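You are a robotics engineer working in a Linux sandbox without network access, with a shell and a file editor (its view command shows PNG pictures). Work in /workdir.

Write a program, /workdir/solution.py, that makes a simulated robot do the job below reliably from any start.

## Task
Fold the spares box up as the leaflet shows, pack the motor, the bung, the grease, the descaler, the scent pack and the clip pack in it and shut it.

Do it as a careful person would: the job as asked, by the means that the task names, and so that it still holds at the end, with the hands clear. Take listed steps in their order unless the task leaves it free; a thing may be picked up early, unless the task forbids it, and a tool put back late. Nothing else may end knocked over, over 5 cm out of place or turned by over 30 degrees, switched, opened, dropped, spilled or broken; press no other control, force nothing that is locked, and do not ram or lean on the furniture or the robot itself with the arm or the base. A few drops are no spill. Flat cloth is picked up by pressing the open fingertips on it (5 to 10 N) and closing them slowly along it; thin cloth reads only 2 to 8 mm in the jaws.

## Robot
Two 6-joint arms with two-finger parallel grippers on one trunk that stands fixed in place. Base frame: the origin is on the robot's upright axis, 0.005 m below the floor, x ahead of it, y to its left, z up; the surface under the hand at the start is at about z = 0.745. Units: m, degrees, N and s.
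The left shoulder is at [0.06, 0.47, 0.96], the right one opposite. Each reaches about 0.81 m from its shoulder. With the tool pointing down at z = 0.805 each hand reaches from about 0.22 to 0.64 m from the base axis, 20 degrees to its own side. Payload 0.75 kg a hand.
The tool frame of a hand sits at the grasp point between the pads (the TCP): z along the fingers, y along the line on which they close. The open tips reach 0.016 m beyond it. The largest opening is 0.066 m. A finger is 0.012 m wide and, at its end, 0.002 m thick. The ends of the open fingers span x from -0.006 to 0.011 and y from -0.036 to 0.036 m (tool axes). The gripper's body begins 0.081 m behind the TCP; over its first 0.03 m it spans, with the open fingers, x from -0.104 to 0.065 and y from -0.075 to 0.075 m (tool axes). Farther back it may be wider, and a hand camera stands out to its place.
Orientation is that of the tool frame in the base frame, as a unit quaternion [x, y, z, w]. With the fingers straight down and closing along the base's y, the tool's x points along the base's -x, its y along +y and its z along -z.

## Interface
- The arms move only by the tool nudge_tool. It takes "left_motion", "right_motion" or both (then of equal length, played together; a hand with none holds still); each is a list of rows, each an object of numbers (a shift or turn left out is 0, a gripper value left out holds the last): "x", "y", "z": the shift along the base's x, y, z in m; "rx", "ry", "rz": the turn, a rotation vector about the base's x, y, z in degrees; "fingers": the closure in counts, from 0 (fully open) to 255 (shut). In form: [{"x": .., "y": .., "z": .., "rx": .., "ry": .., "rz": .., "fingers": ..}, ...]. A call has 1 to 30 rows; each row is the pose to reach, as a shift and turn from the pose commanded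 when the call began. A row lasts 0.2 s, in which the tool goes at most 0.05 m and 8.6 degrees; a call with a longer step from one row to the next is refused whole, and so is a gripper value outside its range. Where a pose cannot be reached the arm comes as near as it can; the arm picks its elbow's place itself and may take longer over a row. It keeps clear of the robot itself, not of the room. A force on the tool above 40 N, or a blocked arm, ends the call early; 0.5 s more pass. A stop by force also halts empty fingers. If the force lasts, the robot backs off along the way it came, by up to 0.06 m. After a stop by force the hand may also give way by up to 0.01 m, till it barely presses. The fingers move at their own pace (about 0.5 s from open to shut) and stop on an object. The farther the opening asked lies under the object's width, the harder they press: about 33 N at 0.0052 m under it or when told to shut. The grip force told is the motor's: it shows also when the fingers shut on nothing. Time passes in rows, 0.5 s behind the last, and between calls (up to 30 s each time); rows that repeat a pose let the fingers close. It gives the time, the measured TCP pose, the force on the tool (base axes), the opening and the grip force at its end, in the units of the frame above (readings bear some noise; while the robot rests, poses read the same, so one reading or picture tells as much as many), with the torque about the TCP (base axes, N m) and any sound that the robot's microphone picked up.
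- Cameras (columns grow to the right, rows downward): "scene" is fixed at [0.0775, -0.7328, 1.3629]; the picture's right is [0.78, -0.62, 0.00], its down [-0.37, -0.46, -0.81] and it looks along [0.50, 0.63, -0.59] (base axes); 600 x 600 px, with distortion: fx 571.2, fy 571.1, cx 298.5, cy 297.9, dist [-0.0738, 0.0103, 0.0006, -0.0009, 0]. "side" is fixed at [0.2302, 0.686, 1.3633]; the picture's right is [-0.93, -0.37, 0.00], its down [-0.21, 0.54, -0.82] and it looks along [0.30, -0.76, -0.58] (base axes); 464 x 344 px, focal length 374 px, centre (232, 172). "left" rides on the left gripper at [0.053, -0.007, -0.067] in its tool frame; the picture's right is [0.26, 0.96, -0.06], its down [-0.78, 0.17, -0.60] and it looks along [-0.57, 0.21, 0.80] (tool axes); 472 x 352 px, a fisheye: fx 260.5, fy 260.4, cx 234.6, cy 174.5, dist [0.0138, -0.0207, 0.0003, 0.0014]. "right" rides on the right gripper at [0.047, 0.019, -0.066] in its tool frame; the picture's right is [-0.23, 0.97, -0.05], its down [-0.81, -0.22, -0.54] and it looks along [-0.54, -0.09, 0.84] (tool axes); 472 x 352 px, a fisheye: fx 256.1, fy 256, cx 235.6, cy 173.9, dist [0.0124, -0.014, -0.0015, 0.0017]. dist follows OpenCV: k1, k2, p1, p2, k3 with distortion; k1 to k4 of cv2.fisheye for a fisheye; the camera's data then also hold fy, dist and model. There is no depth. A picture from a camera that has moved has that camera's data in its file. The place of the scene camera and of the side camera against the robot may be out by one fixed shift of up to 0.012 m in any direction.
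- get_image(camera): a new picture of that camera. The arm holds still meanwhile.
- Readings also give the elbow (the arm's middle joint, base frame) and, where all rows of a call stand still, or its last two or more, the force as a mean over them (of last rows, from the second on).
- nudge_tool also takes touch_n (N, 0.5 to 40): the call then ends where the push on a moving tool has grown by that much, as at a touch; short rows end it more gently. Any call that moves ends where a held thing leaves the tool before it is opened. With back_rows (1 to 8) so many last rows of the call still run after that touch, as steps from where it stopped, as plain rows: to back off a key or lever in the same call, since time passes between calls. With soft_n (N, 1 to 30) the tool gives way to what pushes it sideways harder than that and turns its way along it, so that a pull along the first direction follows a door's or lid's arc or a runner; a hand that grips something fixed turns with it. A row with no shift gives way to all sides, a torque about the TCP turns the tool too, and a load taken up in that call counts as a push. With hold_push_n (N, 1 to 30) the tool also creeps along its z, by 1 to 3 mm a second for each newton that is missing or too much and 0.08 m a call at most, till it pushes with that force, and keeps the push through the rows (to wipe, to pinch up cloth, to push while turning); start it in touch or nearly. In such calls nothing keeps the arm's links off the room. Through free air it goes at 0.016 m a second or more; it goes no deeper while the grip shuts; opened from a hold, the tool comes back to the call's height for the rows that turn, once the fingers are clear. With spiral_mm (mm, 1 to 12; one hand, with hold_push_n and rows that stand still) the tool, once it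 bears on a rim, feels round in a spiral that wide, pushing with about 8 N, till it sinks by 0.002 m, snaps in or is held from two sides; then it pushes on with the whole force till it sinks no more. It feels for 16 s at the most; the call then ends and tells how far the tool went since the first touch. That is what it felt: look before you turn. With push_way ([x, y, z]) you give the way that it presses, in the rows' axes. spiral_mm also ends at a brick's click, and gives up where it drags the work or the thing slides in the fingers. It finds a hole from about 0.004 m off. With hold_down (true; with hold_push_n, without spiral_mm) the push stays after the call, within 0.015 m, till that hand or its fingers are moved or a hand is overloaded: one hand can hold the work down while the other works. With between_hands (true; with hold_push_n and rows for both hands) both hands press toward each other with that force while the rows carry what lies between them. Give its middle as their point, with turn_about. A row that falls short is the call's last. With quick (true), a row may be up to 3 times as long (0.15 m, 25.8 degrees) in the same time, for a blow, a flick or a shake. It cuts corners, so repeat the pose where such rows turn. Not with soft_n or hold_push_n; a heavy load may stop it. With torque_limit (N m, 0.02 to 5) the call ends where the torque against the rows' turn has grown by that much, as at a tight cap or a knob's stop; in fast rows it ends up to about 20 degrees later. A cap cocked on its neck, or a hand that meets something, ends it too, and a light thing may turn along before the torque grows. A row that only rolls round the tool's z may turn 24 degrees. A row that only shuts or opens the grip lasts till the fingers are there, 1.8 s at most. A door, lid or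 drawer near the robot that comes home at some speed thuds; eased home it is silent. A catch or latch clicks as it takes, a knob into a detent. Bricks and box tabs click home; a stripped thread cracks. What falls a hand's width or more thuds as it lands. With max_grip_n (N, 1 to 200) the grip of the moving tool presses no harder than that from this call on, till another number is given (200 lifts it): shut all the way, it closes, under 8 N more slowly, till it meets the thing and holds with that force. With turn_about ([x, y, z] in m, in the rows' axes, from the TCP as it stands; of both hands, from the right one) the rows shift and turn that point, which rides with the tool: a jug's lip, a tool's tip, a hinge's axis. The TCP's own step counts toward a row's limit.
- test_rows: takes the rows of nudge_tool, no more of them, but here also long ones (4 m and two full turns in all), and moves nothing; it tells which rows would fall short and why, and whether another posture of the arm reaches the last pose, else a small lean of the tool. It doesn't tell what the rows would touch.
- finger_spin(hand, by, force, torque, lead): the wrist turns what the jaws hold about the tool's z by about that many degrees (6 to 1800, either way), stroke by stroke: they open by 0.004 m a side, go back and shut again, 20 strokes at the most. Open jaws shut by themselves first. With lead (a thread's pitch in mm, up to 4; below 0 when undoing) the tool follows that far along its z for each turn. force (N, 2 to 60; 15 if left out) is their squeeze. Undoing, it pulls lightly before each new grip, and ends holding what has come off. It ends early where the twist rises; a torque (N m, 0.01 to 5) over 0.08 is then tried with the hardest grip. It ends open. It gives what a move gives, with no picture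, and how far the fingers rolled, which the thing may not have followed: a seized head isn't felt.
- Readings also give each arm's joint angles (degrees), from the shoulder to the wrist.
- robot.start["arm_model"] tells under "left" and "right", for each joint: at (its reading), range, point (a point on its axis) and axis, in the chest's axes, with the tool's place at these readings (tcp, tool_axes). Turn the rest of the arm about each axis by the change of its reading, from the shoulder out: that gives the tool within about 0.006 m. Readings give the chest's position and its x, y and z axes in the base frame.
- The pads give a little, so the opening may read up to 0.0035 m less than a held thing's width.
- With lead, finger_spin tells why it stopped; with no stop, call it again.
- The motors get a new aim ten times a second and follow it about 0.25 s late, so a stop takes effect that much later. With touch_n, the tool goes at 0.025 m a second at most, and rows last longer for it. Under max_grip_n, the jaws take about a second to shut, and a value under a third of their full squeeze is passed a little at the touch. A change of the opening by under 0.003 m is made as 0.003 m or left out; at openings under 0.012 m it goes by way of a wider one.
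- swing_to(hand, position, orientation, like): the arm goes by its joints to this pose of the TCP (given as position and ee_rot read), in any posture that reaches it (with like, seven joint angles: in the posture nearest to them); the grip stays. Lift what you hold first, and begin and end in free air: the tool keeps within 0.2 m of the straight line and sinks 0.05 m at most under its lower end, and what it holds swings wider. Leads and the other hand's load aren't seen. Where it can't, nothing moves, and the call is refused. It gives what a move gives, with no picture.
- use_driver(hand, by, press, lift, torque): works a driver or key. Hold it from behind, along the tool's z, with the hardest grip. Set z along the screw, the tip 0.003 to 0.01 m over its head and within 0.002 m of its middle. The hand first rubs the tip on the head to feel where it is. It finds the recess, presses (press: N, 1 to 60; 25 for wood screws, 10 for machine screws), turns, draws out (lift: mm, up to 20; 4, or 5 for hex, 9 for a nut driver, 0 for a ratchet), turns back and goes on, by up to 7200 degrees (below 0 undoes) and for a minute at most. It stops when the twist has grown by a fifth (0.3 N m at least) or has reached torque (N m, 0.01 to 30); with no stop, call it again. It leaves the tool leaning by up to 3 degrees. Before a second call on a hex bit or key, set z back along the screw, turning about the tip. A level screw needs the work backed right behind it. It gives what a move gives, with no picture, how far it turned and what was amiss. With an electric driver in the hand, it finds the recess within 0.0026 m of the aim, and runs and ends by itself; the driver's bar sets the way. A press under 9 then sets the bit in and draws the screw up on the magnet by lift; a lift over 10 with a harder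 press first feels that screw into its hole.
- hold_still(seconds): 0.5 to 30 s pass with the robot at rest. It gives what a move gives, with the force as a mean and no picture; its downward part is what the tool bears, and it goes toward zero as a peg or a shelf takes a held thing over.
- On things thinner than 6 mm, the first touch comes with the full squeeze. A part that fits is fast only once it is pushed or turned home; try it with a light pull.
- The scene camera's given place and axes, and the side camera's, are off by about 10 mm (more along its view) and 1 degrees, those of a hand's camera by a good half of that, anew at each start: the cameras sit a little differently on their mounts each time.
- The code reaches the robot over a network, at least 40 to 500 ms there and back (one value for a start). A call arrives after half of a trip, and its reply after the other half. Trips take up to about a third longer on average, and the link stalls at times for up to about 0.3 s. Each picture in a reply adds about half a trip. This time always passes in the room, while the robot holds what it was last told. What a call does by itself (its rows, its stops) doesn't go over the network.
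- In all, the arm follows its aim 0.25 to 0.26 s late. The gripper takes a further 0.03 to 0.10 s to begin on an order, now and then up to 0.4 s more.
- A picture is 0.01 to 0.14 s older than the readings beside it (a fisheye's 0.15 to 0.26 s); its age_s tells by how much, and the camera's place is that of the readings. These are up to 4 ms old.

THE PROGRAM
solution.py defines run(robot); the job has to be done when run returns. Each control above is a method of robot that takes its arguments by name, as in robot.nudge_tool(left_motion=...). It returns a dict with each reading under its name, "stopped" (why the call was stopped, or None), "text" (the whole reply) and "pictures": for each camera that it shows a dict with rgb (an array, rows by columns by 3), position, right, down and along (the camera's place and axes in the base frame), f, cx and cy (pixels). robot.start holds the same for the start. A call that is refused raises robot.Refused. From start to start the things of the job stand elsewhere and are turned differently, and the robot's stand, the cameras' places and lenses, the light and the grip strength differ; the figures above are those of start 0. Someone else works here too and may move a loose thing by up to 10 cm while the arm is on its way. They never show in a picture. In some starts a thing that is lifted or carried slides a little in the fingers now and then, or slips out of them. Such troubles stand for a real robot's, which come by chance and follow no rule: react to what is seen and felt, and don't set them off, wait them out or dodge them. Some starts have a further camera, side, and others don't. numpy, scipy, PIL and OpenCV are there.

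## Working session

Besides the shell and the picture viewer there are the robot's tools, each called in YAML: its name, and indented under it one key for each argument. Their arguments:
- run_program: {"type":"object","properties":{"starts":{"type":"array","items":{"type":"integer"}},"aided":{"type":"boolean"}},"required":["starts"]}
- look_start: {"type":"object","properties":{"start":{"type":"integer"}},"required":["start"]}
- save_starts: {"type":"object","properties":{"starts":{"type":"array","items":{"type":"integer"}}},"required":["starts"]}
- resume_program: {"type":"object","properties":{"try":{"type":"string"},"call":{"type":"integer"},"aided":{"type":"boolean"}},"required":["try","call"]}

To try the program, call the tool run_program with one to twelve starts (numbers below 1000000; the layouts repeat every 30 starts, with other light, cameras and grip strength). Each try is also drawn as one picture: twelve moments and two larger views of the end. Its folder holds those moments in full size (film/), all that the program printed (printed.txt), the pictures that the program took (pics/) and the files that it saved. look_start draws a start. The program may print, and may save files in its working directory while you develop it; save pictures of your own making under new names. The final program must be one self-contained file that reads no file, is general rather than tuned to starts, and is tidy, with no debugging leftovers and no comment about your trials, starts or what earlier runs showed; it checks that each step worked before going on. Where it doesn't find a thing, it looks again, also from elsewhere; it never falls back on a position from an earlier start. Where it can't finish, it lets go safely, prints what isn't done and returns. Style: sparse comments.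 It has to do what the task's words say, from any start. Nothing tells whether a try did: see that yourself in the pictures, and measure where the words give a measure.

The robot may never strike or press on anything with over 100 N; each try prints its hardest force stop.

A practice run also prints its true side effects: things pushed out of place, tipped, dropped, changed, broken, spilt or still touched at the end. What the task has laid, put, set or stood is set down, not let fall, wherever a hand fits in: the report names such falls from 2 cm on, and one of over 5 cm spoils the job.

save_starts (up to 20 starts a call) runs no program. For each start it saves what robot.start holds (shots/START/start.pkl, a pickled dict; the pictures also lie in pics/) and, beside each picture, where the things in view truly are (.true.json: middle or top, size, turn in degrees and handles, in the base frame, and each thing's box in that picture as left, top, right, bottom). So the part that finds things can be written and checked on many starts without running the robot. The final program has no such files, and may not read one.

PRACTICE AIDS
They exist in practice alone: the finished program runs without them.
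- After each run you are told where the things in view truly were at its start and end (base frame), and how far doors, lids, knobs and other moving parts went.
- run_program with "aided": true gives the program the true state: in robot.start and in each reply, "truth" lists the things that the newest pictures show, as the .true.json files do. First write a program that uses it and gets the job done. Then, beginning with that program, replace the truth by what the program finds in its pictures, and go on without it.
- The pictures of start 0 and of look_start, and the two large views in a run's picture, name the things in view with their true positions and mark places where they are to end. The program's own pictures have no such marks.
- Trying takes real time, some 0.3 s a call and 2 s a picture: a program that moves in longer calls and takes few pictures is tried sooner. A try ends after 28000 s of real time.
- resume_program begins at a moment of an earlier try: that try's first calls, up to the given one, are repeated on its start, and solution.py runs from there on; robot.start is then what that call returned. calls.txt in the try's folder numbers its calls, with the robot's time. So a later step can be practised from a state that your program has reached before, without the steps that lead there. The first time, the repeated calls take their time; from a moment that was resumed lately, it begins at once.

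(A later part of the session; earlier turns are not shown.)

```bash
cd /workdir && cat src/m_walls.py src/n_lid.py
```

```text
FRONT = ["front", "rim", "inner"]
LID = ["back", "lid", "flap", ("wing", 1), ("wing", -1)]
FRONT_EARS = [("front ear", 1), ("front ear", -1)]
# front wall, rim, inner wall (degrees), tilt of the hand, opening (mm)
ROLL_KEYS = [(70, 0, 0, 33, 60), (90, 0, 0, 28, 60), (90, 20, 10, 25, 60), (90, 48, 12, 22, 60), (90, 72, 18, 18, 56),
             (90, 72, 40, 8, 47), (90, 75, 60, 0, 38), (90, 85, 65, 0, 29)]
# rim, inner wall (degrees), lean of the hand, squeeze (mm)
SQUEEZE_KEYS = [(92, 56, 14, 1), (92, 68, 14, 2), (84, 82, 9, 3), (75, 97, 4, 4), (72, 108, 0, 5), (80, 100, 5, 4)]


def with_ears(s):
    return [("side", s), ("front ear", s), ("back ear", s)]


def on_inner_wall(front, rim, inner):
    """The spot of the inner wall that the finger pushes, in the frame of the front wall's crease."""
    return (rot(EZ, front) @ [51, 0, 0] + rot(EZ, front + rim) @ [6.6, 0, 0]
            + rot(EZ, front + rim + inner) @ [36, -HALF_CARD - 2 * (rim + inner < 100), 0]) * MM


class Builder(Shifter):
    """Folds the walls up and locks the front one."""

    def lift_side(self, s):
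        arm, ear, spots = self.fore, ("front ear", s), [(0, 20), (0, 0), (0, 45), (0, 68)]
        if self.scene.angles[ear] < 7:
            self.pry(self.braced(arm, lambda avoid: self.plan_pry(arm, ear, [-s * 115], 33, avoid), spots, 24), 4)
            self.inspect(arm, ear)
        else:
            self.wedge(self.braced(arm, lambda avoid: self.plan_wedge(arm, ear, 55, avoid), spots, 24))
            self.inspect(arm, ("side", s), ear)

    def plan_draw(self, arm, s, angle, avoid):
        """An upright finger draws a side wall up by its edge, and then presses it over with its tip."""
        side, radius = ("side", s), 38 * MM
        rest, H = self.scene.angles[side], self.scene.crease(side)
        angles = np.r_[rest, rest, np.linspace(rest, angle, 9)]
        frames = []
        for k, bend in enumerate(angles):
            R = rot(EZ, 90 + 0.2 * max(0, bend - 90))
            tip = rot(EZ, bend) @ [51.4 * MM if bend < 90 else radius, -2 * MM, 0] - EY * 13.4 * MM * (bend < 90)
            tip = np.maximum(tip, [-1, 5 * MM, 0]) + [9 * MM * (k < 2), 25 * MM * (k < 1), 0]
            frames.append(H @ frame(R, tip + R[:, 1] * MAX_OPENING / 2))
        stroke = self.plan_jaws(arm, np.array(frames), [s * 40, s * 55], [MAX_OPENING] * len(angles), [{side: a} for a in angles],
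                                ["table", "bottom", *with_ears(s)], avoid, name=side, angles=angles, radius=radius,
                                normals=(H[:3, :3] @ turned(2, np.radians(np.maximum(angles, 65))))[..., 1])
        if stroke:
            stroke.tip[1] = np.sign(stroke.poses[0, :3, 1] @ H[:3, 0]) * MAX_OPENING / 2
        return stroke

    def fold_side(self, side, angle):
        arm = self.fore
        stroke = self.braced(arm, lambda avoid: self.plan_draw(arm, side[1], angle, avoid), [(0, 25), (0, 45), (0, 68)], 22)
        self.begin(stroke, exact=True)
        self.sweep(stroke)
        self.inspect(arm, side)

    def drag_box(self):
        """Take the box by its near side wall and draw it to the working place."""
        side, motion = ("side", self.near), self.place @ inv(self.scene.box)
        for arm in self.arms.values():
            self.let_go(arm)
        stroke = needed(*(self.plan_pinch(arm, side, with_ears(self.near), [(40, 0, -self.near * y) for y in (30, 0, -30)], 0.04,
                                          motion=motion) for arm in self.arms.values()))
        self.park(self.other(stroke.arm))
        self.approach(stroke)
        self.pinch(stroke)
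        self.follow(stroke.arm, [motion @ stroke.poses[1]], step=0.006, turn=2, rest=3)
        self.scene.box = stroke.arm.tool() @ inv(stroke.poses[1]) @ self.scene.box
        self.scene.box = flat(*self.scene.box[:2, 3], self.place[2, 3], heading(self.scene.box))
        self.let_go(stroke.arm)
        self.inspect(stroke.arm)

    def fold_ear(self, ear, angle):
        end = 1 if ear[0] == "back ear" else -1
        arm = self.aft if end > 0 else self.fore

        def planner(avoid):
            return self.plan_sweep(arm, ear, [ear], [(48, end * ear[1] * x) for x in (108, 118)], angle, avoid)

        stroke = self.braced(arm, planner, [(0, -end * y) for y in (30, 50, 10, 68)], 16)
        self.begin(stroke)
        self.sweep(stroke)
        self.inspect(arm, ear, ("side", ear[1]))

    def tip_and_sweep(self, holder, pivot, tilt, name, panels, spots, angle):
        """The holding hand tips the box about a crease, so that the other can get under a flat wall and lift it."""
        arm, T, H = self.other(holder), holder.tool(), self.scene.crease(pivot)
        lying = self.scene.angles[name] < tilt
        self.scene.angles[name] = max(self.scene.angles[name], 1.2 * tilt)
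        stroke = needed(self.plan_sweep(arm, name, panels, spots, angle, self.beside(arm)))
        if lying:
            self.follow(holder, [hinge(H[:3, 3], H[:3, 2], -tilt) @ T], step=0.005, turn=2)
        self.begin(stroke)
        self.follow(arm, stroke.poses[1:3])
        self.follow(holder, [T], -4 * EZ, step=0.005, turn=2)
        self.sweep(stroke, 3)
        self.inspect(arm, name)

    def hold_side(self, angle):
        """The hand at the lid's end holds the box by the near side wall, at that angle."""
        arm, side = self.aft, ("side", self.near)
        if arm.holds != side:
            self.withdraw(self.fore)
            self.let_go(arm)
            spots = [(40, 0, -self.near * y) for y in (0, 20, 35)]
            self.grasp = needed(self.plan_pinch(arm, side, with_ears(self.near), spots, 0.04, needed(self.plan_roll(46)).balls))
            self.approach(self.grasp)
            self.pinch(self.grasp)
        H = self.scene.crease(side)
        self.follow(arm, [hinge(H[:3, 3], H[:3, 2], angle - 90) @ self.grasp.poses[2]], -4 * EZ, step=0.003)

    def raise_front(self):
        self.hold_side(88)
        self.tip_and_sweep(self.aft, ("side", -self.near), 7.5, "front", FRONT, [(90, -self.near * x) for x in (50, 15, -20)], 91)

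    def astride(self, tip, tilt, opening, way):
        """The hand over the front wall with its inner fingertip at a point in the frame of that wall's crease."""
        along, across = rot(EZ, -90 - tilt)[:, 0], rot(EZ, 180 - tilt)[:, 0]
        place = tip - across * opening / 2 - along * 16 * MM + EZ * self.near * 10 * MM
        return self.scene.crease("front") @ frame(aim(along, way * EZ), place)

    def plan_roll(self, start, avoid=None):
        keys = [(start - 12, 0, 0, 40, 60), (start, 0, 0, 38, 60)] + ROLL_KEYS
        openings = np.array([key[4] for key in keys]) * MM
        paths = np.array([[self.astride(on_inner_wall(*key[:3]), key[3], opening, way) for key, opening in zip(keys, openings)]
                          for way in (-1, 1)])
        states = [dict(zip(FRONT, (max(key[0], start), *key[1:3]))) for key in keys]
        forces = [rot(EZ, front + min(rim + inner, 85))[:, 1] * (front > start) * (3.4 if rim else 1.8) for front, rim, inner, *_ in keys]
        i, score = self.choose(self.fore, paths, np.zeros(2), openings, states, FRONT + FRONT_EARS, 0, avoid)
        return i is not None and Stroke(self.fore, paths[i], openings[0], score, openings=openings, way=2 * i - 1,
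                                        forces=forces @ self.scene.crease("front")[:3, :3].T)

    def roll_front(self):
        """Roll the front wall over the ears and squeeze it, so that its tabs come to their slots."""
        arm = self.fore
        self.hold_side(91)
        stroke = needed(self.plan_roll(min(self.scene.angles["front"], 60), self.beside(arm)))
        self.begin(stroke)
        self.follow(arm, stroke.poses[1:8], stroke.forces[1:8], step=0.005, opening=stroke.openings[1:8])
        self.hold_side(88)
        self.follow(arm, stroke.poses[8:], stroke.forces[8:], step=0.004, opening=stroke.openings[8:])
        poses, openings = [], []
        for rim, inner, lean, squeeze in SQUEEZE_KEYS:
            tip = on_inner_wall(90, rim, inner)
            span = (tip - np.array([HALF_CARD, 51, 0]) * MM) @ rot(EZ, 180 + lean)[:, 0]
            poses.append(self.astride(tip, -lean, span, stroke.way))
            openings.append(span - squeeze * MM)
        for pose, opening in zip(poses + poses[4:5], openings + [0.03]):
            self.follow(arm, [pose], -3 * EZ * (opening != 0.03), step=0.002, turn=2, opening=opening, rest=3)
        self.follow(arm, [shift(EZ * 0.05) @ poses[4]])
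        self.scene.angles.update(front=90, rim=80, inner=100)
        self.scene.angles.update(dict.fromkeys(FRONT_EARS + [("side", 1), ("side", -1)], 89))
        self.inspect(arm, *FRONT)

    def plan_rim_press(self, arm):
        """The flank of the shut fingers lies across the front wall's rim."""
        box, spots = self.scene.box, np.array([(0, -74, 53.6), (-20 * self.near, -74, 53.6)]) * MM
        R = self.reachable(arm, apply(box, spots[0]))
        R, spots = pairs(R[(abs(R[:, 2, 2] + 0.5) < 0.1) & (abs(R[:, 2, 0]) < 0.1) & (R[:, :, 2] @ box[:3, 1] > 0.6)], spots)
        down = placed(R, (np.array([3, 0, -2]) - 9 * np.sign(R[:, 2, 1:2]) * EY) * MM, apply(box, spots))
        paths = np.stack([shift(EZ * 0.015) @ down, down], 1)
        i, score = self.choose(arm, paths, R[:, :, 2] @ box[:3, 1] - 1, 0, None, PANELS, 0, self.beside(arm))
        return i is not None and Stroke(arm, paths[i], 0, score)

    def lock_front(self, force):
        arm, way = self.fore, 0.15 * self.scene.box[:3, 1] - EZ
        self.hold_side(88)
        stroke = needed(self.plan_rim_press(arm))
        self.follow(self.aft, [self.aft.tool()], -8 * EZ)
        self.begin(stroke, exact=True)
        self.follow(arm, stroke.poses[1:], step=0.005)
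        for push in [6, 12] + [f for peak in np.linspace(18, force, 4) for f in (peak, 12)]:
            if self.clicks < 2:
                self.lean(arm, push * way, 0.3)
        self.follow(arm, [arm.tool(), stroke.poses[0]])
        if self.clicks >= 2:
            self.scene.angles.update(rim=90, inner=90)
        self.inspect(arm, *FRONT)

    def raise_back(self):
        arm = self.fore
        if arm.holds != "front":
            self.let_go(arm)
            self.withdraw(self.aft)
            stroke = needed(self.plan_pinch(arm, "front", FRONT + FRONT_EARS, [(33, 3.3, 0), (48, 3.3, 0)], 0.035))
            self.approach(stroke, exact=True)
            self.pinch(stroke, 6 * MM, 12 * MM)
        self.tip_and_sweep(arm, "front", 6, "back", LID, [(225, 0)], 100)
WINGS = [("wing", 1), ("wing", -1)]
# back wall, lid (degrees), the finger's place along the lid (mm), the hand's elevation, which finger it is
LOWERING_KEYS = [(10, 0, 172, 32, -1), (0.7, 0, 150, 32, -1), (0.7, 0, 138, 32, -1), (25, 0, 130, 30, -1),
                 (55, 5, 130, 25, -1), (90, 14, 130, 4, -1), (90, 14, 68, 4, -1), (90, 14, 64, 14, -1), (90, 14, 124, 25, 1),
                 (90, 16, 50, 42, 1), (90, 40, 50, 44, 1), (90, 66, 52, 0, 1), (90, 73, 53, 0, 1), (90, 81, 54, 0, 1)]


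class Closer(Builder):
    """Bends the lid's wings and flap and shuts the lid."""

    def plan_turn(self, arm, name, spots, angle):
        """The jaws take a flap of the raised lid at a spot (radius, place along the crease) and turn it."""
        start, back = self.scene.angles[name], self.scene.angles["back"]
        grips, at = pairs(leaning(85), np.insert(np.array(spots, float) * MM, 1, 0, 1))
        best = None
        for short, sink in ((s, k) for s in (0, 10, 20, 30) for k in (0, 0.5, 0.9)):
            states = [{name: start + t * (angle - short - start), "back": back * (1 - sink * t * t)}
                      for t in (0, *np.linspace(0, 1, 7))]
            turns = np.array([self.scene.crease(name, s) @ frame(rot(EZ, s[name])) for s in states])
            paths = turns @ placed(grips, TIP, at)[:, None]
            paths[:, 0] = paths[:, 0] @ shift(-0.04 * EZ)
            merit = -0.5 * grips[:, 2, 2] ** 2 - 3 * np.linalg.norm(at - at[0], axis=1) - short / 25 - sink / 10
            i, score = self.choose(arm, paths, merit, [0.036] * 2 + [3 * MM] * 6, states, [name], 0, self.beside(arm),
                                   best.score if best else -np.inf)
            if i is not None:
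                best = Stroke(arm, paths[i], 0.036, score, name=name, states=states)
        return best

    def turn_panel(self, name, angle):
        arm, spots = self.aft, (0, 20, -20) if name == "flap" else [-name[1] * y for y in (250, 230, 205)]
        self.withdraw(self.fore)
        stroke = needed(self.plan_turn(arm, name, [(28, spot) for spot in spots], angle))
        angles = np.array([state[name] for state in stroke.states])
        self.approach(stroke)
        self.pinch(stroke)
        self.follow(arm, stroke.poses[2:], turn=5, rest=6)
        last = int(np.argmin(abs(angles - sprung_back(angles[-1] - 8))))
        self.scene.angles.update(stroke.states[last])
        self.follow(arm, stroke.poses[-2:last - 1:-1])
        self.fingers(arm, 0.02)
        arm.holds = None
        self.follow(arm, [shift(EZ * 0.03) @ stroke.poses[last] @ shift(-0.04 * EZ)])
        self.inspect(arm, name, "back")

    def plan_crimp(self, arm, wing, angle):
        """One fingertip pins the lid to the table, and the other finger draws the wing over toward it."""
        rest, length = self.scene.angles[wing], extent(wing, [wing])[1][0]
        foot = max(7 * MM - length, length * np.cos(np.radians(rest)) + 8 * MM - MAX_OPENING)
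        keys = [(1, rest, 90, 0.055), (1, rest, 90, 0), (0.5, rest, 90, 0), (0, rest, 90, 0),
                (0, max(rest, 80), 102, 0), (0, 100, 116, 0), (0, 122, 125, 0), (0, angle, 125, 0)]
        frames, openings, states = [], [], []
        for raised, bend, hand, height in keys:
            across, pin = -rot(EZ, hand)[:, 1], np.array([foot, height + 2.5 * MM, 0])
            way = -rot(EZ, max(hand, bend))[:, 1]
            span = (rot(EZ, bend) @ [length, -HALF_CARD * MM, 0] - pin) @ way / (across @ way)
            openings.append(MAX_OPENING if hand == 90 else min(span, MAX_OPENING))
            states.append({wing: bend, **{name: raised * self.scene.angles[name] for name in ("back", "lid")}})
            frames.append(self.scene.crease(wing, states[-1]) @ frame(rot(EZ, hand), pin + across * openings[-1] / 2))
        return self.plan_jaws(arm, np.array(frames), [-wing[1] * 225, -wing[1] * 205], openings, states,
                              ("table", "lid", wing), self.beside(arm))

    def crease_wing(self, wing, angle):
        self.withdraw(self.fore)
        stroke = needed(self.plan_crimp(self.aft, wing, angle))
        arm, poses, openings = stroke.arm, stroke.poses, stroke.openings
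        self.approach(stroke)
        self.follow(arm, poses[1:4], np.outer([0, -0.5, -2], EZ), rest=0)
        self.lean(arm, -16 * EZ, 0.5)
        self.follow(arm, poses[4:7], -16 * EZ, step=0.004, turn=3, opening=openings[4:7], rest=0)
        self.follow(arm, poses[7:], -16 * EZ, step=0.002, opening=openings[7:], rest=15)
        self.scene.angles.update({**stroke.states[-1], wing: 92})
        self.follow(arm, [*poses[6:2:-1], shift(0.06 * EZ) @ poses[3]], np.outer([-12, -10, -6, 0, 0], EZ),
                    opening=[*openings[6:2:-1], MAX_OPENING])
        self.inspect(arm, wing, "back")

    def plan_raise(self, arm):
        """The jaws take a wing and lift the lid by it."""
        best = None
        for name, angle in ((wing, a) for a in (85, 75, 65, 55) for wing in WINGS):
            states = [{}] + [{"back": a} for a in np.linspace(self.scene.angles["back"], angle, 7)]
            grips, at = pairs(leaning(85), [np.array([28, 0, -name[1] * y]) * MM for y in (225, 205, 190)])
            turns = np.array([self.scene.crease(name, s) for s in states]) @ frame(rot(EZ, self.scene.angles[name]))
            paths = turns @ placed(grips, TIP, at)[:, None]
            paths[:, 0] = shift(0.035 * EZ) @ paths[:, 0]
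            i, score = self.choose(arm, paths, (angle - 85) / 25 - 0.5 * grips[:, 2, 2] ** 2, [0.024] * 2 + [3 * MM] * 6,
                                   states, [name], 0, self.beside(arm), best.score if best else -np.inf)
            if i is not None:
                best = Stroke(arm, paths[i], 0.024, score, name=name)
        return best

    def lift_lid(self):
        """Bend the lid up once, so that it stays off the table and a finger can get under it."""
        arm = self.aft
        self.withdraw(self.fore)
        stroke = needed(self.plan_raise(arm))
        self.approach(stroke)
        self.pinch(stroke)
        self.follow(arm, stroke.poses[2:], step=0.015, rest=15)
        self.follow(arm, stroke.poses[-2:1:-1], step=0.015)
        self.scene.angles["back"] = 10
        self.let_go(arm)
        self.inspect(arm, "lid", "back")

    def plan_lowering(self, arm):
        """The lower finger lifts the lid, the upper one takes over, and the lower one ends behind the back wall."""
        states = [{}] * 3 + [{"back": key[0], "lid": key[1]} for key in LOWERING_KEYS[3:]]
        H, frames = self.scene.crease("back"), []
        for raised, lid, radius, hand, finger in LOWERING_KEYS:
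            tip = (rot(EZ, raised) @ [51, 0, 0] + rot(EZ, raised + lid) @ [radius, -2, 0]) * MM
            R = rot(EZ, hand or np.degrees(np.arcsin((2.5 * MM - tip[0]) / MAX_OPENING)))
            frames.append(H @ frame(R, tip - finger * R[:, 1] * MAX_OPENING / 2))
        return self.plan_jaws(arm, np.array(frames), [0], [MAX_OPENING] * len(frames), states, LID + ["table"], self.beside(arm))

    def plan_tuck(self, arm):
        """The shut fingertips push the lid's flap in behind the front wall."""
        rest = self.scene.angles["flap"]
        keys = [(66, rest, 22), (66, rest, 2), (66, (rest + 108) / 2, 2), (66, 108, 2), (72, 108, 2), (78, 106, 2)]
        states = [{"back": 90, "lid": lid, "flap": flap} for lid, flap, _ in keys]
        places = [apply(self.scene.crease("flap", s), rot(EZ, flap) @ [24, -off, 0] * MM) for s, (_, flap, off) in zip(states, keys)]
        frames = frame(self.scene.crease("back")[:3, :3] @ rot(EZ, 142), np.array(places))
        return self.plan_jaws(arm, frames, [0], [0] * len(keys), states, LID + FRONT, self.beside(arm))

    def press_lid(self, R):
        arm, ahead = self.fore, self.scene.box[:3, 1]
        T = placed(R, TIP, apply(self.scene.box, [0, -0.055, 0.053]))
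        self.follow(arm, [shift(EZ * 0.045 - ahead * 0.05) @ T, shift(EZ * 0.045) @ T], rest=0)
        self.follow(arm, [T], -3 * EZ, step=0.005)
        self.reach(arm, T, -EZ, 9)
        self.follow(arm, [shift(EZ * 0.06 - ahead * 0.05) @ T])

    def shut_lid(self):
        fore, aft, ahead = self.fore, self.aft, self.scene.box[:3, 1]
        self.withdraw(fore)
        low = needed(self.plan_lowering(aft))
        self.approach(low)
        tuck = needed(self.plan_tuck(fore))
        backstop = placed(tuck.poses[0, :3, :3], tuck.tip, apply(self.scene.box, [0, -0.086, 0.035]))
        self.travel(fore, shift(-ahead * 0.03) @ backstop, 0, near=tuck.route[0])
        self.follow(fore, [backstop])
        self.follow(aft, low.poses[1:6], step=0.012)
        self.follow(aft, low.poses[6:10], step=0.008)
        self.follow(aft, low.poses[10:12], -2 * EZ - ahead, step=0.005)
        self.reach(aft, low.poses[11], -EZ, 6)
        self.follow(fore, [shift(-ahead * 0.035) @ backstop, shift(-ahead * 0.02) @ tuck.poses[0]], rest=0)
        self.follow(fore, tuck.poses[:4], np.outer([0, 0, 1.5, 1.5], ahead), step=0.005)
        self.reach(fore, tuck.poses[3], ahead, 7)
        self.together({aft: (low.poses[11:], -5 * EZ - 2.5 * ahead), fore: (tuck.poses[3:], fore.push)}, 5)
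        self.reach(aft, low.poses[-1], -EZ, 12)
        self.follow(fore, [shift(EZ * 0.01 - ahead * 0.03) @ tuck.poses[-1]])
        self.press_lid(tuck.poses[0, :3, :3])
        self.follow(aft, [aft.tool() @ shift(-0.07 * EZ)])
        self.scene.angles.update(back=88, lid=90, flap=89)
        self.park(aft)
        self.inspect(fore, "lid", "back", "flap")
```

```bash
cd /workdir && cat dev/harness.py dev/trace.py dev/aid.py dev/x.py dev/dry.py dev/off.py dev/vw.py dev/ed.py
```

```text
import pickle as _pk, time as _time, traceback as _tb


class Logged:
    def __init__(self, robot):
        self._r = robot; self.start = robot.start; self.Refused = robot.Refused
        self.log = [('start', {}, self._strip(robot.start))]; self.truth = {}; self.n = 0
        self._note(robot.start)

    def _strip(self, r):
        r = dict(r); r['pictures'] = {c: {k: v for k, v in p.items() if k != 'rgb'} for c, p in r.get('pictures', {}).items()}
        return r

    def _note(self, r):
        if r.get('pictures'):
            self.fresh = {t['name'].replace('spares box ', ''): t for t in r.get('truth') or []}
            self.truth.update(self.fresh)

    def __getattr__(self, name):
        f = getattr(self._r, name)
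        def g(**kw):
            self.n += 1
            try:
                r = f(**kw)
            except self.Refused as e:
                self.log.append((name, kw, {'refused': str(e)})); print('REFUSED', self.n, name, e); raise
            self.log.append((name, kw, self._strip(r))); self._note(r)
            return r
        return g


def run(robot):
    r = Logged(robot); t = _time.time()
    np.set_printoptions(precision=1, suppress=True, linewidth=200)
    try:
        experiment(r)
    except Exception:
        print(_tb.format_exc())
    finally:
        _pk.dump(r.log, open('log.pkl', 'wb'))
        print('real time', round(_time.time() - t))


import sys as _sys, types as _types


def _register():
    m = _sys.modules.setdefault('devstate', _types.ModuleType('devstate'))
    for k, v in list(globals().items()):
        if isinstance(v, type) and v.__module__ in (__name__, 'devstate'):
            v.__module__ = 'devstate'; setattr(m, k, v)


def checkpoint(job, name, quiet=False):
    _register()
    robot = job.robot
    _pk.dump(({k: v for k, v in job.__dict__.items() if k not in ('robot', 'reply')}, robot.base + robot.n), open(f'ck_{name}.pkl', 'wb'))
    if not quiet: print('CHECKPOINT', name, 'call', robot.base + robot.n)


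def restore(cls, robot, path):
    _register()
    job = cls.__new__(cls)
    state, robot.base = _pk.load(open('/workdir/runs/' + path, 'rb'))
    job.__dict__.update(state); job.robot = robot; job.reply = robot.start
    return job


Logged.base = 0


def truth_line(job, cams=('scene',), tag=''):
    seen = {}
    for c in cams:
        job.robot.get_image(camera=c); seen.update(job.robot.fresh)
    b = seen.get('spares box')
    B = job.scene.box
    short = lambda k: ''.join(w[0].upper() if i < len(k.split()) - 1 else w for i, w in enumerate(k.split()))
    print(tag, '#%d' % (job.robot.base + job.robot.n), 'box', b and ((np.array(b['centre']) - B[:3, 3]) * 1000, round(b['yaw'] - np.degrees(np.arctan2(B[1, 0], B[0, 0]))), b['tilt']).__repr__().replace('array', '').replace(' ', ''),
          ' '.join('%s=%.0f' % (short(k), t['now']) for k, t in sorted(seen.items()) if 'now' in t and abs(t['now']) > 0.5 and not (abs(t['now'] - 90) < 2.1 and 'lid' not in k and 'back wall' not in k and getattr(job, 'terse', 0))))
    return seen


def sync_truth(job, seen, offset=(-0.4, 5.6, 1.4)):
    """Aided only: set the scene from the truth."""
    b = seen.get('spares box')
    if b:
        job.scene.box = frame(rot(EZ, b['yaw'] - 0.7), np.array(b['centre']) - np.array(offset) * MM)
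    names = {'front wall': 'front', 'wall top': 'rim', 'inner wall': 'inner', 'back wall': 'back', 'lid': 'lid', 'lid flap': 'flap'}
    for w, s in (('left', -1), ('right', 1)):
        names.update({w + ' side': ('side', s), w + ' front ear': ('front ear', s), w + ' back ear': ('back ear', s), w + ' lid wing': ('wing', s)})
    for k, t in seen.items():
        if k in names: job.scene.angles[names[k]] = t['now']
NAMES = {'front wall': 'front', 'wall top': 'rim', 'inner wall': 'inner', 'back wall': 'back', 'lid': 'lid', 'lid flap': 'flap'}
for _w, _s in (('left', -1), ('right', 1)):
    NAMES.update({_w + ' side': ('side', _s), _w + ' front ear': ('front ear', _s), _w + ' back ear': ('back ear', _s), _w + ' lid wing': ('wing', _s)})
def brief(n): return n if isinstance(n, str) else {'side': 'S', 'front ear': 'FE', 'back ear': 'BE', 'wing': 'W'}[n[0]] + '+-'[n[1] < 0]
NOTES = []; SHOWN = {}; STOP = []
_look = Rig.look
def _recorded_look(job, arm):
    p = _look(job, arm)
    n = job.robot.base + job.robot.n
    _register()
    _pk.dump(dict(picture=p, truth=job.robot.fresh, all=dict(job.robot.truth), scene=job.scene, arms=job.arms, G=getattr(job, 'G', None),
                  stack=[f.name for f in _tb.extract_stack()][-6:-1], names=getattr(job, 'inspecting', None)), open('look_%04d.pkl' % n, 'wb'))
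    return p
Rig.look = _recorded_look
_inspect = Tracker.inspect
def _traced_inspect(job, arm, *names):
    job.inspecting = names; return _inspect(job, arm, *names)
Tracker.inspect = _traced_inspect
_begin = Folder.begin
def _traced_begin(job, s, exact=False):
    NOTES.append('%s%.1f' % (s.arm.hand[0].upper(), s.score)); _begin(job, s, exact)
Folder.begin = _traced_begin
def true_pose(job):
    b = job.robot.truth['spares box']; return flat(*b['centre'], b['yaw'])
class Halt(Exception): pass
def _traced_act(job, action, args):
    n = job.robot.base + job.robot.n
    checkpoint(job, n, True)
    if action.__name__ in STOP or _time.time() > DEADLINE[0]: print('halt at', n); raise Halt
    NOTES.clear()
    tag = '#%d %s %s' % (n, action.__name__, ' '.join('%.0f' % a if isinstance(a, (int, float)) else brief(getattr(a, 'name', a)) for a in args))
    try:
        action(*args)
    finally:
        tr = job.robot.truth; out = []
        if tr and not hasattr(job, 'G') and job.place is not None: job.G = job.scene.box @ inv(true_pose(job))
        for k, name in NAMES.items():
            a, t = job.scene.angles[name], tr[k]['now'] if k in tr else job.scene.angles[name]
            if max(abs(a - SHOWN.get(name, (0, 0))[0]), abs(t - SHOWN.get(name, (0, 0))[1])) > 2.5:
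                SHOWN[name] = a, t; out.append('%s=%.0f' % (brief(name), a) + ('(%.0f)' % t if abs(a - t) > 1.5 else ''))
        if job.scene.box is not None:
            B = job.scene.box; out.insert(0, '[%.0f %.0f %.0f]' % (*B[:2, 3] / MM, heading(B)))
            if hasattr(job, 'G') and 'spares box' in tr:
                D = inv(job.G @ true_pose(job)) @ B
                if np.linalg.norm(D[:2, 3]) > 2 * MM or abs(heading(D)) > 1.3: out.insert(1, 'ERR[%.0f %.0f %.0f]' % (*D[:2, 3] / MM, heading(D)))
        print(tag, *NOTES, *out)
Job.act = _traced_act
DEADLINE = [1e18]
def go(robot, ck=None, stop=(), minutes=45):
    STOP[:] = stop; DEADLINE[0] = _time.time() + minutes * 60
    job = restore(Job, robot, ck) if ck else Job(robot)
    try: job.work()
    except Halt: pass
    finally: print('end call', robot.base + robot.n, 'sim', job.reply['time_s'])
    return job
def _true_track(job, pictures, names):
    fresh = job.robot.fresh
    if 'spares box' in fresh:
        B = job.G @ true_pose(job); job.scene.box = flat(*B[:2, 3], job.scene.box[2, 3], heading(B))
    for k, name in NAMES.items():
        if k in fresh: job.scene.angles[name] = fresh[k]['now']
Tracker.track = _true_track
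def experiment(robot): go(robot, stop=['pack'], minutes=18)
"""Kinematic dry run: python3 dev/dry.py LAYOUT[:x,y,yaw] ... ; env V=1 verbose, UNTIL=label, FROM=..."""
exec(open('/workdir/dev/util.py').read())
import time, traceback
np.set_printoptions(precision=1,suppress=True,linewidth=200)
V=int(os.environ.get('V',0)); UNTIL=os.environ.get('UNTIL'); notes=[]; clock=[0]
def send(self, aims, openings=None, **o):
    clock[0]+=0.8+0.2*max(len(a.bridged(q,None)) for a,q in aims.items())
    for arm, qs in aims.items():
        m=posture_margin(*solve_arm(arm.hand,chain(arm.hand,np.array(qs))[0],np.array(qs)))
        if m[-1]<-0.1: notes.append('posture%s%.1f'%(arm.hand[0],m.min()))
        arm.told = qs[-1]; arm.q = qs[-1] + arm.lag(qs[-1], arm.way)
        if openings and arm in openings:
            arm.asked = np.ravel(openings[arm])[-1]; arm.opening=arm.asked or (0.035 if o.get('max_grip_n')==10 else 0.0084 if arm.holds=='front' else 0.0023 if arm.holds else 0)
        c,r=arm_balls(arm,np.array(qs),arm.opening); oth=self.other(arm)
        g=ball_gaps(c,r,*arm_balls(oth,oth.q,oth.opening)).min()
        if g<0.008 and len(aims)==1: notes.append('arms%d'%(g*1000))
Rig.send=send; STIFFNESS=STIFFNESS*1e3
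Rig.look=lambda s,a:None; Arm.learn_lag=lambda s,m:None
def check_thing(self,arm,thing): self.view(arm,thing.pose[:3,3]+EZ*THING_LEVEL,0.2,lambda s:-8*s[:,2]); return True
Finder.check_thing=check_thing; Finder.still_there=lambda *a:True
Tracker.track=lambda *a:True; Tracker.confirm=lambda *a:None; Surveyor.develop=lambda s,p:p
_begin=Folder.begin
def begin(self,s,exact=False):
    R = self.scene.box[:3, :3].T @ s.poses[-1][:3, :3]; z = R[:, 2]; az, tilt = np.degrees(np.arctan2(z[1], z[0])), np.degrees(np.arccos(-z[2])); r = pointing(az, tilt, 0).T @ R
    notes.append('%s%.1f'%(s.arm.hand[0].upper(),s.score)+(' (%.0f,%.0f,%.0f)'%(az,tilt,np.degrees(np.arctan2(r[1,0],r[0,0]))) if V else '')); _begin(self,s,exact)
Folder.begin=begin
class Done(Exception): pass
def act(self,action,args):
    if self.doing==UNTIL: raise Done
    if action==self.lock_front: self.clicks=2
    t=time.time(); notes.clear(); tag=action.__name__+','.join(str(getattr(a,'name',a))[:16] for a in args[:1]).replace("'",'').replace(' ','')
    try: action(*args)
    except Trouble as e:
        print('\n  FAIL',tag,e,[f.name for f in traceback.extract_tb(e.__traceback__)][1:],notes)
        globals()['failed']=self,action,args; raise Done
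    if action==self.push_blank:
        self.scene.box=between(self.before,self.scene.box,rng.normal(1,0.1))@flat(*rng.normal(0,0.003,2),0,rng.normal(0,1)); tag='push>%.0f'%misplacement(self.scene.box,self.place)
    self.before=self.scene.box
    if V or any(not n[0].isupper() or float(n[1:])<-1.5 for n in notes) or 'drag' in tag: print(tag,*notes,*(['%.1fs'%(time.time()-t)] if V else []),end='\n' if V else '; ',flush=True)
Job.act=act
def setup(spec):
    i=int(spec.split(':')[0]); d=truth(i)
    class Fake: start=start(i)
    job=Job(Fake); sc=job.scene; sc.box=true_box(d); sc.table=sc.box[2,3]-0.0016
    g=TABLE_GRID; P=g.points(sc.table); green=np.zeros(g.shape,bool)
    for p in Fake.start['pictures'].values():
        p=Picture(p); t=sample(p.rgb,p.project(P)).astype(int); green|=(t[...,1]*2>1.1*(t[...,0]+t[...,2])+3)&(t[...,1]>1.03*t[...,0])&(apply(inv(p.pose),P)[...,2]>0.1)
    green=patches(grown(grown(green,-2),2),2000); sc.inland=rectangle_depth(g.xy[green],g.xy)
    F=flat(max(0.62,apply(sc.box,OUTLINE[0])[:,0].max()+0.03,*[d[k]['centre'][0]+0.06 for k in KINDS if abs(d[k]['centre'][1])<0.25]),0,sc.table,0)
    sc.blocks={'leaflet':(F@frame(rot(EY,18)),[-0.004,-0.22,0],[0.35,0.22,0.3])}
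    sc.things=[Thing(k,flat(*d[k]['centre'][:2],sc.table,d[k]['yaw']),np.array(KINDS[k][0])*MM,KINDS[k][1]) for k in KINDS]
    if ':' in spec:
        x,y,yaw=map(float,spec.split(':')[1].split(',')); sc.box=flat(x*MM,y*MM,sc.box[2,3],yaw); sc.inland+=1
    job.choose_place(); job.before=sc.box
    if ':' in spec:
        job.place=job.first_place=sc.box
        for t,(x,y) in zip(sc.things,[(.4,-.4),(.5,-.4),(.45,-.5),(.4,.52),(.5,.52),(.6,.45)]): t.pose[:2,3]=x,y; t.pose[:3,:3]=np.eye(3)
    return job
rng=np.random.default_rng(0)
if __name__=='__main__':
  for spec in sys.argv[1:]:
    job=setup(spec); t=time.time(); clock[0]=0
    print('==',spec,'x%.0f/%.0f'%(job.first_place[0,3]/MM,job.place[0,3]/MM),'miss %.0f'%misplacement(job.scene.box,job.place),end=': ')
    try: job.work()
    except Done: pass
    print('| %.0f s cpu, %.0f s sim'%(time.time()-t,clock[0]))
exec(open('/workdir/dev/util.py').read())
for _f in ('harness','trace','why'): exec(open(f'/workdir/dev/{_f}.py').read())
np.set_printoptions(precision=1,suppress=True,linewidth=200)
class Fake: start=start(21); n=0
def load(ck): return restore(Job, Fake, ck)
def looks(run,first=0,last=99999):
    _register()
    return [dict(_pk.load(open(f,'rb')),n=int(f[-8:-4]),run=run) for f in sorted(glob.glob(f'/workdir/runs/{run}/look_*.pkl')) if first<=int(f[-8:-4])<=last]
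def wire(im,p,box,angles,colour=(255,255,0),k=1):
    F=panel_frames(angles)
    for name,(_,_,_,o) in PANELS.items():
        rim=np.linspace(o,np.roll(o,-1,0),6,endpoint=False,axis=1).reshape(-1,2)
        uv=(p.project(apply(box@F[name],np.insert(rim,2,0,1)))+.5)*k-.5
        cv2.polylines(im,[np.round(uv*16).astype(np.int32)],True,colour,1,cv2.LINE_AA,4)
    return im
exec(open('/workdir/dev/off.py').read())
ims=[]
for a in sys.argv[1:]:
    run,ns=a.split(':')
    for n in ns.split(','):
      for l in looks(run,int(n.split('-')[0]),int(n.split('-')[-1])):
        im=l['picture'].rgb.copy(); cv2.putText(im,'%d %s %s'%(l['n'],l['stack'][-1],l['stack'][-1]=='view' and [brief(x) for x in l['names'] or []]),(4,14),0,.5,(255,255,0),1); ims.append(cv2.resize(im,(400,300),interpolation=cv2.INTER_AREA))
save('a',tile(ims,4))
def sub(path, a, b, n=1):
    path='/workdir/'+path; s=open(path).read(); assert a in s, (path, a); open(path,'w').write(s.replace(a,b) if n==0 else s.replace(a,b,n))
def cut(path, a, b, new=''):
    path='/workdir/'+path; s=open(path).read(); i=s.index(a); j=s.index(b,i+1) if b else len(s); open(path,'w').write(s[:i]+new+s[j:]); return s[i:j]
```

```bash
cd /workdir && cat src/g_survey.py src/k_pack.py
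```

```text
TABLE_GRID = Grid((0.1, -0.8), (1.0, 0.8), 3 * MM)
LEAFLET_WIDTH, LEAFLET_HEIGHT, LEAFLET_LEAN = 0.42, 0.3, 18
TINT_WEIGHTS = np.float32([1, 1, 0.25])


def bearing(arm, point):
    d = point - arm.shoulder
    return np.degrees(np.arctan2(d[1], d[0]))


def tints(picture):
    """Per pixel the logarithms of red over green, of blue over green, and of the brightness."""
    return np.log(blur(picture.rgb, 0.8) + 4) @ np.float32([[1, 0, 1 / 3], [-1, -1, 1 / 3], [0, 1, 1 / 3]])


def unlike(tint, other, weights=TINT_WEIGHTS):
    return np.linalg.norm((tint - other) * weights, axis=-1)


def behind_stand(eye, ways):
    """Whether the robot's stand cuts off these downward lines of sight."""
    return eye[..., 0] + ways[..., 0] * np.maximum(eye[..., 2] - STAND_TOP, 0) / np.maximum(-ways[..., 2], 1e-3) < STAND_FRONT


def mosaic(pictures, images, points):
    """The mean of the images at points on the table, in favour of near and steep views, and its weight."""
    total, weights = 0, 1e-6
    for picture, image in zip(pictures, images):
        uv, ways = picture.project(points), points - picture.pose[:3, 3]
        clear = (sample(picture.clear, uv) > 0.99) & ~behind_stand(picture.pose[:3, 3], ways)
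        weight = (clear * ways[..., 2] ** 4 / (ways ** 2).sum(-1) ** 3)[..., None]
        total, weights = total + weight * sample(image, uv), weights + weight
    return (total / weights).astype(np.float32), weights[..., 0]


def rectangle_depth(cells, points):
    """How far the points lie within the rectangle that the cells fill, though with gaps."""
    axes = rot(EZ, cv2.minAreaRect(np.float32(cells))[2])[:2, :2]
    cells, points, depths = cells @ axes, points @ axes, []
    for k, sign in ((0, 1), (0, -1), (1, 1), (1, -1)):
        strips = ((cells[:, 1 - k] - cells[:, 1 - k].min()) / 0.02).astype(int)
        depths.append(np.percentile(ndimage.maximum(sign * cells[:, k], strips, np.unique(strips)), 80) - sign * points[..., k])
    return np.min(depths, 0)


class Surveyor(Mover):
    """Finds the blank, calibrates the arms and cameras on it, and maps the table."""

    def find_blank(self, pictures):
        for box, _, picture in sorted(((*spot_blank(p), p) for p in pictures), key=lambda s: -s[1]):
            if fit_blank(picture, inv(box) @ picture.pose, 20):
                self.scene.box = box
                return
        raise Trouble("the flat box was not found")

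    def calibration_views(self, arm, count):
        """Varied postures from which the hand camera sees much of the blank's outline."""
        lens, options = Picture(self.robot.start["pictures"][arm.hand]), []
        outline = apply(self.scene.box, OUTLINE[0])
        for _ in range(6000):
            target = apply(self.scene.box, [0, 0.06, 0]) + self.random.normal(0, [0.04, 0.07, 0])
            R = pointing(bearing(arm, target) + self.random.uniform(-80, 80), self.random.uniform(0, 55),
                         self.random.uniform(-180, 180))
            sight = R @ unit([-0.72, 0, 0.7])
            if sight[2] > -0.5:
                continue
            eye = target + sight * self.random.uniform(0.17, 0.3) / sight[2]
            T = frame(R, eye - R @ arm.mount[:3, 3])
            q, spare = arm.solve(T)
            if posture_margin(q, spare) < 0.4 or abs(q[3]) > 1.5 or T[2, 3] < self.scene.table + 0.1:
                continue
            uv = lens.project(outline, T @ arm.mount)
            free = lens.inside(uv, 15) & ((uv[:, 1] < 0.8 * lens.c[1]) | (abs(uv[:, 0] - lens.c[0]) < lens.w / 6))
            if (free & ~behind_stand(eye, outline - eye)).sum() > 140 and self.clearance(arm, [q], MAX_OPENING)[0] > 0.05:
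                options.append(q)
            if len(options) >= 80:
                break
        if len(options) < count:
            raise Trouble("the box cannot be viewed")
        options, scale = np.array(options), np.array([2, 2, 2, 1, 1.5, 0.6])
        chosen = [options[np.argmax([arm.tool(q)[2, 3] - arm.tool(q)[2, 2] * 0.2 for q in options])]]
        while len(chosen) < count:
            chosen.append(options[np.min([np.linalg.norm((options - q) * scale, axis=1) for q in chosen], 0).argmax()])
        views = [chosen.pop(0)]
        while chosen:
            views.append(chosen.pop(int(np.argmin([np.abs(q - views[-1]).max() for q in chosen]))))
        return views

    def calibrate_arms(self):
        """Find the arms' errors and the table's height; gives the pictures that were taken."""
        sightings, pictures, arms = [], [], list(self.arms.values())
        for arm in arms:
            self.park(self.other(arm))
            own = 0
            for q in self.calibration_views(arm, 11):
                self.travel(arm, arm.tool(q), MAX_OPENING)
                picture = self.look(arm)
                pictures.append(picture)
                fit = fit_blank(picture, inv(self.scene.box) @ picture.pose, 20) if own else None
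                fit = fit or fit_blank(picture, inv(spot_blank(picture)[0]) @ picture.pose)
                fit = fit or fit_blank(picture, inv(self.scene.box) @ picture.pose, 45)
                if fit:
                    sightings.append((picture, *fit))
                    own += 1
                    if own in (1, 3, 6):
                        self.scene.box = calibrate(arms, self.scene.box, sightings)[0]
            if own < 7:
                raise Trouble("the %s camera did not make out the flat box" % arm.hand)
        self.scene.box, misses = calibrate(arms, self.scene.box, sightings)
        if np.sort(misses)[-3] > 3 or max(abs(arm.errors / ERROR_SPREAD).max() for arm in arms) > 4.5:
            raise Trouble("the views of the flat box do not agree")
        self.scene.table = self.scene.box[2, 3] - HALF_CARD * MM
        for picture in pictures:
            picture.pose = picture.arm.tool(picture.q) @ picture.arm.lens()
        return pictures

    def view(self, arm, target, distance, merit=lambda sights: -4 * sights[:, 2]):
        """A picture of the target from about that far; merit rates the lines of sight."""
        eye = arm.lens()[:3, 3]
        sights = ORIENTATIONS @ unit(TIP + 0.008 * EZ - eye)
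        R, sights = ORIENTATIONS[sights[:, 2] < -0.5], sights[sights[:, 2] < -0.5]
        R, sights, spans = np.tile(R, (2, 1, 1)), np.tile(sights, (2, 1)), np.repeat([1, 1.25], len(R))
        eyes = target - sights * distance * spans[:, None]
        poses = frame(R, eyes - R @ eye)
        q, spare = arm.solve(poses)
        scores = (merit(sights) - 2.5 * spans - 0.5 * np.abs((q - arm.q) * [2, 2, 2, 1, 1, 1]).max(1) - 0.15 * q[:, 3] ** 2
                  - 100 * (posture_margin(q, spare) < 0.4) - 30 * np.maximum(0, STAND_FRONT - eyes[:, 0]))
        best = np.argsort(-scores)[:300]
        i = best[np.argmax(scores[best] + 100 * np.minimum(self.clearance(arm, q[best], MAX_OPENING), 0.05))]
        self.travel(arm, poses[i], MAX_OPENING)
        return self.look(arm)

    def overview(self):
        pictures = []
        for arm in reversed(self.arms.values()):
            self.park(self.other(arm))
            for spot in np.array([(0.6, 0.12), (0.6, 0.42), (0.36, 0.42)]) + self.random.normal(0, 0.015, (3, 2)):
                pictures.append(self.view(arm, np.append(spot * [1, SIDE[arm.hand]], self.scene.table), 0.33))
        return pictures

    def learn_colours(self, arm, pictures):
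        """How card and table look to this hand's camera, and which of its pixels the open fingers hide."""
        images, tones = [tints(p) for p in pictures], []
        for out in (-0.012, 0.015):
            points = apply(self.scene.box, OUTLINE[0] + out * OUTLINE[1])
            points = points[points[:, 0] > np.percentile(points[:, 0], 40)]
            seen = np.vstack([sample(image, p.project(points)) for p, image in zip(pictures, images)])
            tones.append(np.median(seen[seen[:, 2] > np.percentile(seen[:, 2], 80) - 0.5], 0))
        arm.card, arm.table = tones
        shown = np.sum([np.min([unlike(image, tone, [1, 1, 0.2]) for tone in tones], 0) < 0.1 for image in images], 0)
        dark = np.median([image[..., 2] for image in images], 0) < arm.card[2] - 0.35
        hidden = patches(grown(grown((shown == 0) & dark, -1), 3), 400)
        arm.clear = patches(~grown(hidden, 3), hidden.size / 4)

    def develop(self, picture):
        """Add the tints, and the pixels that no arm hides."""
        picture.tint, picture.clear = tints(picture), picture.arm.clear.astype(np.float32)
        centres, radii = arm_balls(self.other(picture.arm), *picture.other)
        local = apply(inv(picture.pose), centres)
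        sizes = picture.f[0] * np.arctan((radii + 8 * MM) / np.linalg.norm(local, axis=1)) * 1.15
        for uv, size in zip(picture.pixels(local)[local[:, 2] > 0], sizes[local[:, 2] > 0]):
            cv2.circle(picture.clear, (int(uv[0]), int(uv[1])), int(size) + 1, 0, -1)
        return picture

    def map_table(self, pictures):
        """Find the table's outline and the leaflet that stands on it."""
        grid = TABLE_GRID
        top, weight = mosaic(pictures, [p.tint - p.arm.table for p in pictures], grid.points(self.scene.table))
        green = (unlike(top, 0, [1, 1, 0.1]) < 0.14) & (weight > 0.02)
        green = patches(grown(grown(green, -2), 2), 4000)
        if not green.any():
            raise Trouble("the table was not made out")
        self.scene.inland = rectangle_depth(grid.xy[green], grid.xy)
        white = (~green & (top[..., 2] > 0.15) & (self.scene.inland > 0)).astype(np.float32)
        white[self.scene.gaps(grid.points(self.scene.table), np.zeros(1), only=PANELS) < 5 * MM] = 0
        patch, best = Grid((-0.27, -0.27), (0.271, 0.271), grid.cell), (0.5, None)
        for yaw in range(-40, 41, 2):
            x, y = np.moveaxis(patch.xy @ rot(EZ, yaw)[:2, :2], -1, 0)
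            foot, around = ((x > -m) & (x < 0.05) & (abs(y) < LEAFLET_WIDTH / 2 + m) for m in (0, 0.03))
            around &= ~foot
            scores = cv2.filter2D(white, -1, foot / foot.sum() - around / around.sum())
            if scores.max() > best[0]:
                best = scores.max(), flat(*grid.xy.reshape(-1, 2)[scores.argmax()], self.scene.table, yaw)
        if best[1] is not None:
            half = LEAFLET_WIDTH / 2 + 0.01
            self.scene.blocks = {"leaflet": (best[1] @ frame(rot(EY, LEAFLET_LEAN)), [-0.004, -half, 0],
                                             [0.35, half, LEAFLET_HEIGHT])}
CELLS = [(x * MM, y * MM) for x in (0, -51, 51) for y in (-27, 40)]
PAD = np.array([3, 0, 9]) * MM
GENTLE_GRIP = 10
WORK_ROOM = 0.075


def off_blank(box, points):
    """How far points lie from the flat blank, seen from above."""
    points = apply(inv(box), points) * [1, 1, 0]
    return np.min([block_distance(points, *slab) for slab in SLABS.values()], 0)


class Packer(Folder):
    """Picks the loose things up and sets them down."""

    def off_work(self, points):
        return np.minimum(off_blank(self.place, points), off_blank(self.first_place, points))

    def grips(self, arm, thing, rough):
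        """Tool poses in the thing's frame with which the arm can take it, and their merits."""
        yaws = np.arange(0, 360, 15)
        if not thing.rounded:
            yaws = np.add.outer([0, 180], [0, -12, 12, -24, 24] if rough else [0]).ravel()
            yaws = np.r_[yaws, [90, 270] * bool(thing.size[0] < (0.057 if rough else 0.05))]
        R = pointing(*np.transpose([(yaw, tilt, roll) for yaw in yaws for tilt in range(0, 66, 8) for roll in (0, 180)]))
        R = np.concatenate([R @ turned(0, np.radians(lean)) for lean in [0, -8, 8] + [-16, 16, -24, 24] * rough])
        grips = placed(R, PAD, EZ * max(thing.size[2] - 9 * MM, (17 if thing.name == "bung" else 11) * MM))
        grips = grips[posture_margin(*arm.solve(thing.pose @ grips)) > 0]
        askew = 0 if thing.rounded else np.minimum(2, 3 * abs(grips[:, 0, 1]))
        return grips, -0.5 * (1 + grips[:, 2, 2]) - 4 * abs(grips[:, 2, 1]) - askew

    def plan_carry(self, arm, thing, places, merits, rough=False):
        """A grip on the thing and the best of the places to set it down."""
        grips, quality = self.grips(arm, thing, rough)
        g, k = np.indices((len(grips), len(places))).reshape(2, -1)
        wide, ajar = MAX_OPENING, thing.size[1] + 3 * MM
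        take, leave = thing.pose @ grips[g], np.array(places)[k] @ grips[g]
        paths = np.stack([take @ shift(-0.045 * EZ), take, leave, shift(0.06 * EZ) @ leave], 1)
        merit = np.array(merits)[k] + quality[g]
        self.scene.things.remove(thing)
        i, score = self.choose(arm, paths, merit, [wide, wide, ajar, ajar], None, ("table", "bottom"), 0, self.beside(arm))
        self.scene.things.append(thing)
        return i is not None and Stroke(arm, paths[i], wide, score, thing=thing, place=k[i], grip=grips[g[i]], cell=None)

    def plan_packing(self, arm, thing):
        free = [cell for cell in CELLS if cell not in [t.cell for t in self.scene.things]]
        options = [(cell, yaw) for cell in free for yaw in range(-90, 270, 15 if thing.rounded else 180)]
        places = [self.scene.box @ flat(*cell, HALF_CARD * MM, yaw) for cell, yaw in options]
        stroke = self.plan_carry(arm, thing, places, [-0.6 * bool(cell[0]) for cell, _ in options])
        if stroke:
            stroke.cell = options[stroke.place][0]
        return stroke

    def plan_staging(self, arm, thing):
        """Bring a thing to a free place in easy reach."""
        spots = np.array([(x, SIDE[arm.hand] * y, self.scene.table) for x in np.arange(0.3, 0.62, 0.015)
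                          for y in np.arange(0.22, 0.62, 0.015)])
        room = np.min([self.scene.gaps(spots + EZ * 0.01, np.zeros(1), ignored=("table", thing)),
                       self.off_work(spots) - 0.02, TABLE_GRID.read(self.scene.inland, spots) + 0.02], 0)
        merits = 20 * np.minimum(room, 0.08) - 3 * abs(np.linalg.norm((spots - arm.shoulder)[:, :2], axis=1) - 0.43)
        spot = spots[np.argmax(merits - np.linalg.norm(spots - thing.pose[:3, 3], axis=1))]
        turns = np.arange(0, 360, 15)
        return self.plan_carry(arm, thing, flat(*spot, bearing(arm, spot) + turns), -abs(np.sin(np.radians(turns))), rough=True)

    def carry(self, stroke):
        arm, thing = stroke.arm, stroke.thing
        before, take, leave, above = stroke.poses
        self.begin(stroke, exact=True)
        if not self.still_there(arm, thing):
            raise Trouble("the %s is not where it was" % thing.name)
        self.follow(arm, [take])
        self.fingers(arm, 0, max_grip_n=GENTLE_GRIP)
        if arm.opening < 0.014:
            self.follow(arm, [take, before], opening=MAX_OPENING)
            raise Trouble("the jaws missed the " + thing.name)
        self.scene.things.remove(thing)
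        arm.load = thing.balls()
        arm.load[:, :3] = apply(inv(stroke.grip), arm.load[:, :3])
        self.carried = stroke
        self.follow(arm, [shift(0.03 * EZ) @ take], step=0.015)
        self.travel(arm, above if stroke.cell else shift(0.03 * EZ) @ leave, exact=True, near=stroke.route[-1])
        self.set_down(leave)
        thing.cell = stroke.cell

    def set_down(self, pose):
        arm, thing = self.carried.arm, self.carried.thing
        self.follow(arm, [shift(0.01 * EZ) @ pose, shift(0.004 * EZ) @ pose, pose], step=0.014)
        if arm.opening < 0.012:
            raise Trouble("the %s has left the jaws" % thing.name)
        self.fingers(arm, min(MAX_OPENING, arm.opening + 7 * MM), max_grip_n=GENTLE_GRIP)
        arm.load, thing.pose, self.carried = NO_LOAD, pose @ inv(self.carried.grip), None
        self.scene.things.append(thing)
        self.follow(arm, [shift(0.06 * EZ) @ pose], step=0.015)
        self.fingers(arm, arm.asked, max_grip_n=200)

    def examine(self, thing):
        """The arm on the thing's side, after a close look at the thing."""
        arm = self.arms["left" if thing.pose[1, 3] > 0 else "right"]
        self.let_go(arm)
        self.withdraw(self.other(arm))
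        if not self.check_thing(arm, thing):
            self.scene.things.remove(thing)
            raise Trouble("the %s is not where it was" % thing.name)
        return arm

    def set_aside(self, thing):
        self.carry(needed(self.plan_staging(self.examine(thing), thing)))
        thing.staged = True

    def pack(self, thing):
        arm = self.examine(thing)
        stroke = self.plan_packing(arm, thing)
        if not stroke or stroke.score < -1.6 and not thing.staged:
            stroke, thing.staged = self.plan_staging(arm, thing) or stroke, True
        self.carry(needed(stroke))
```

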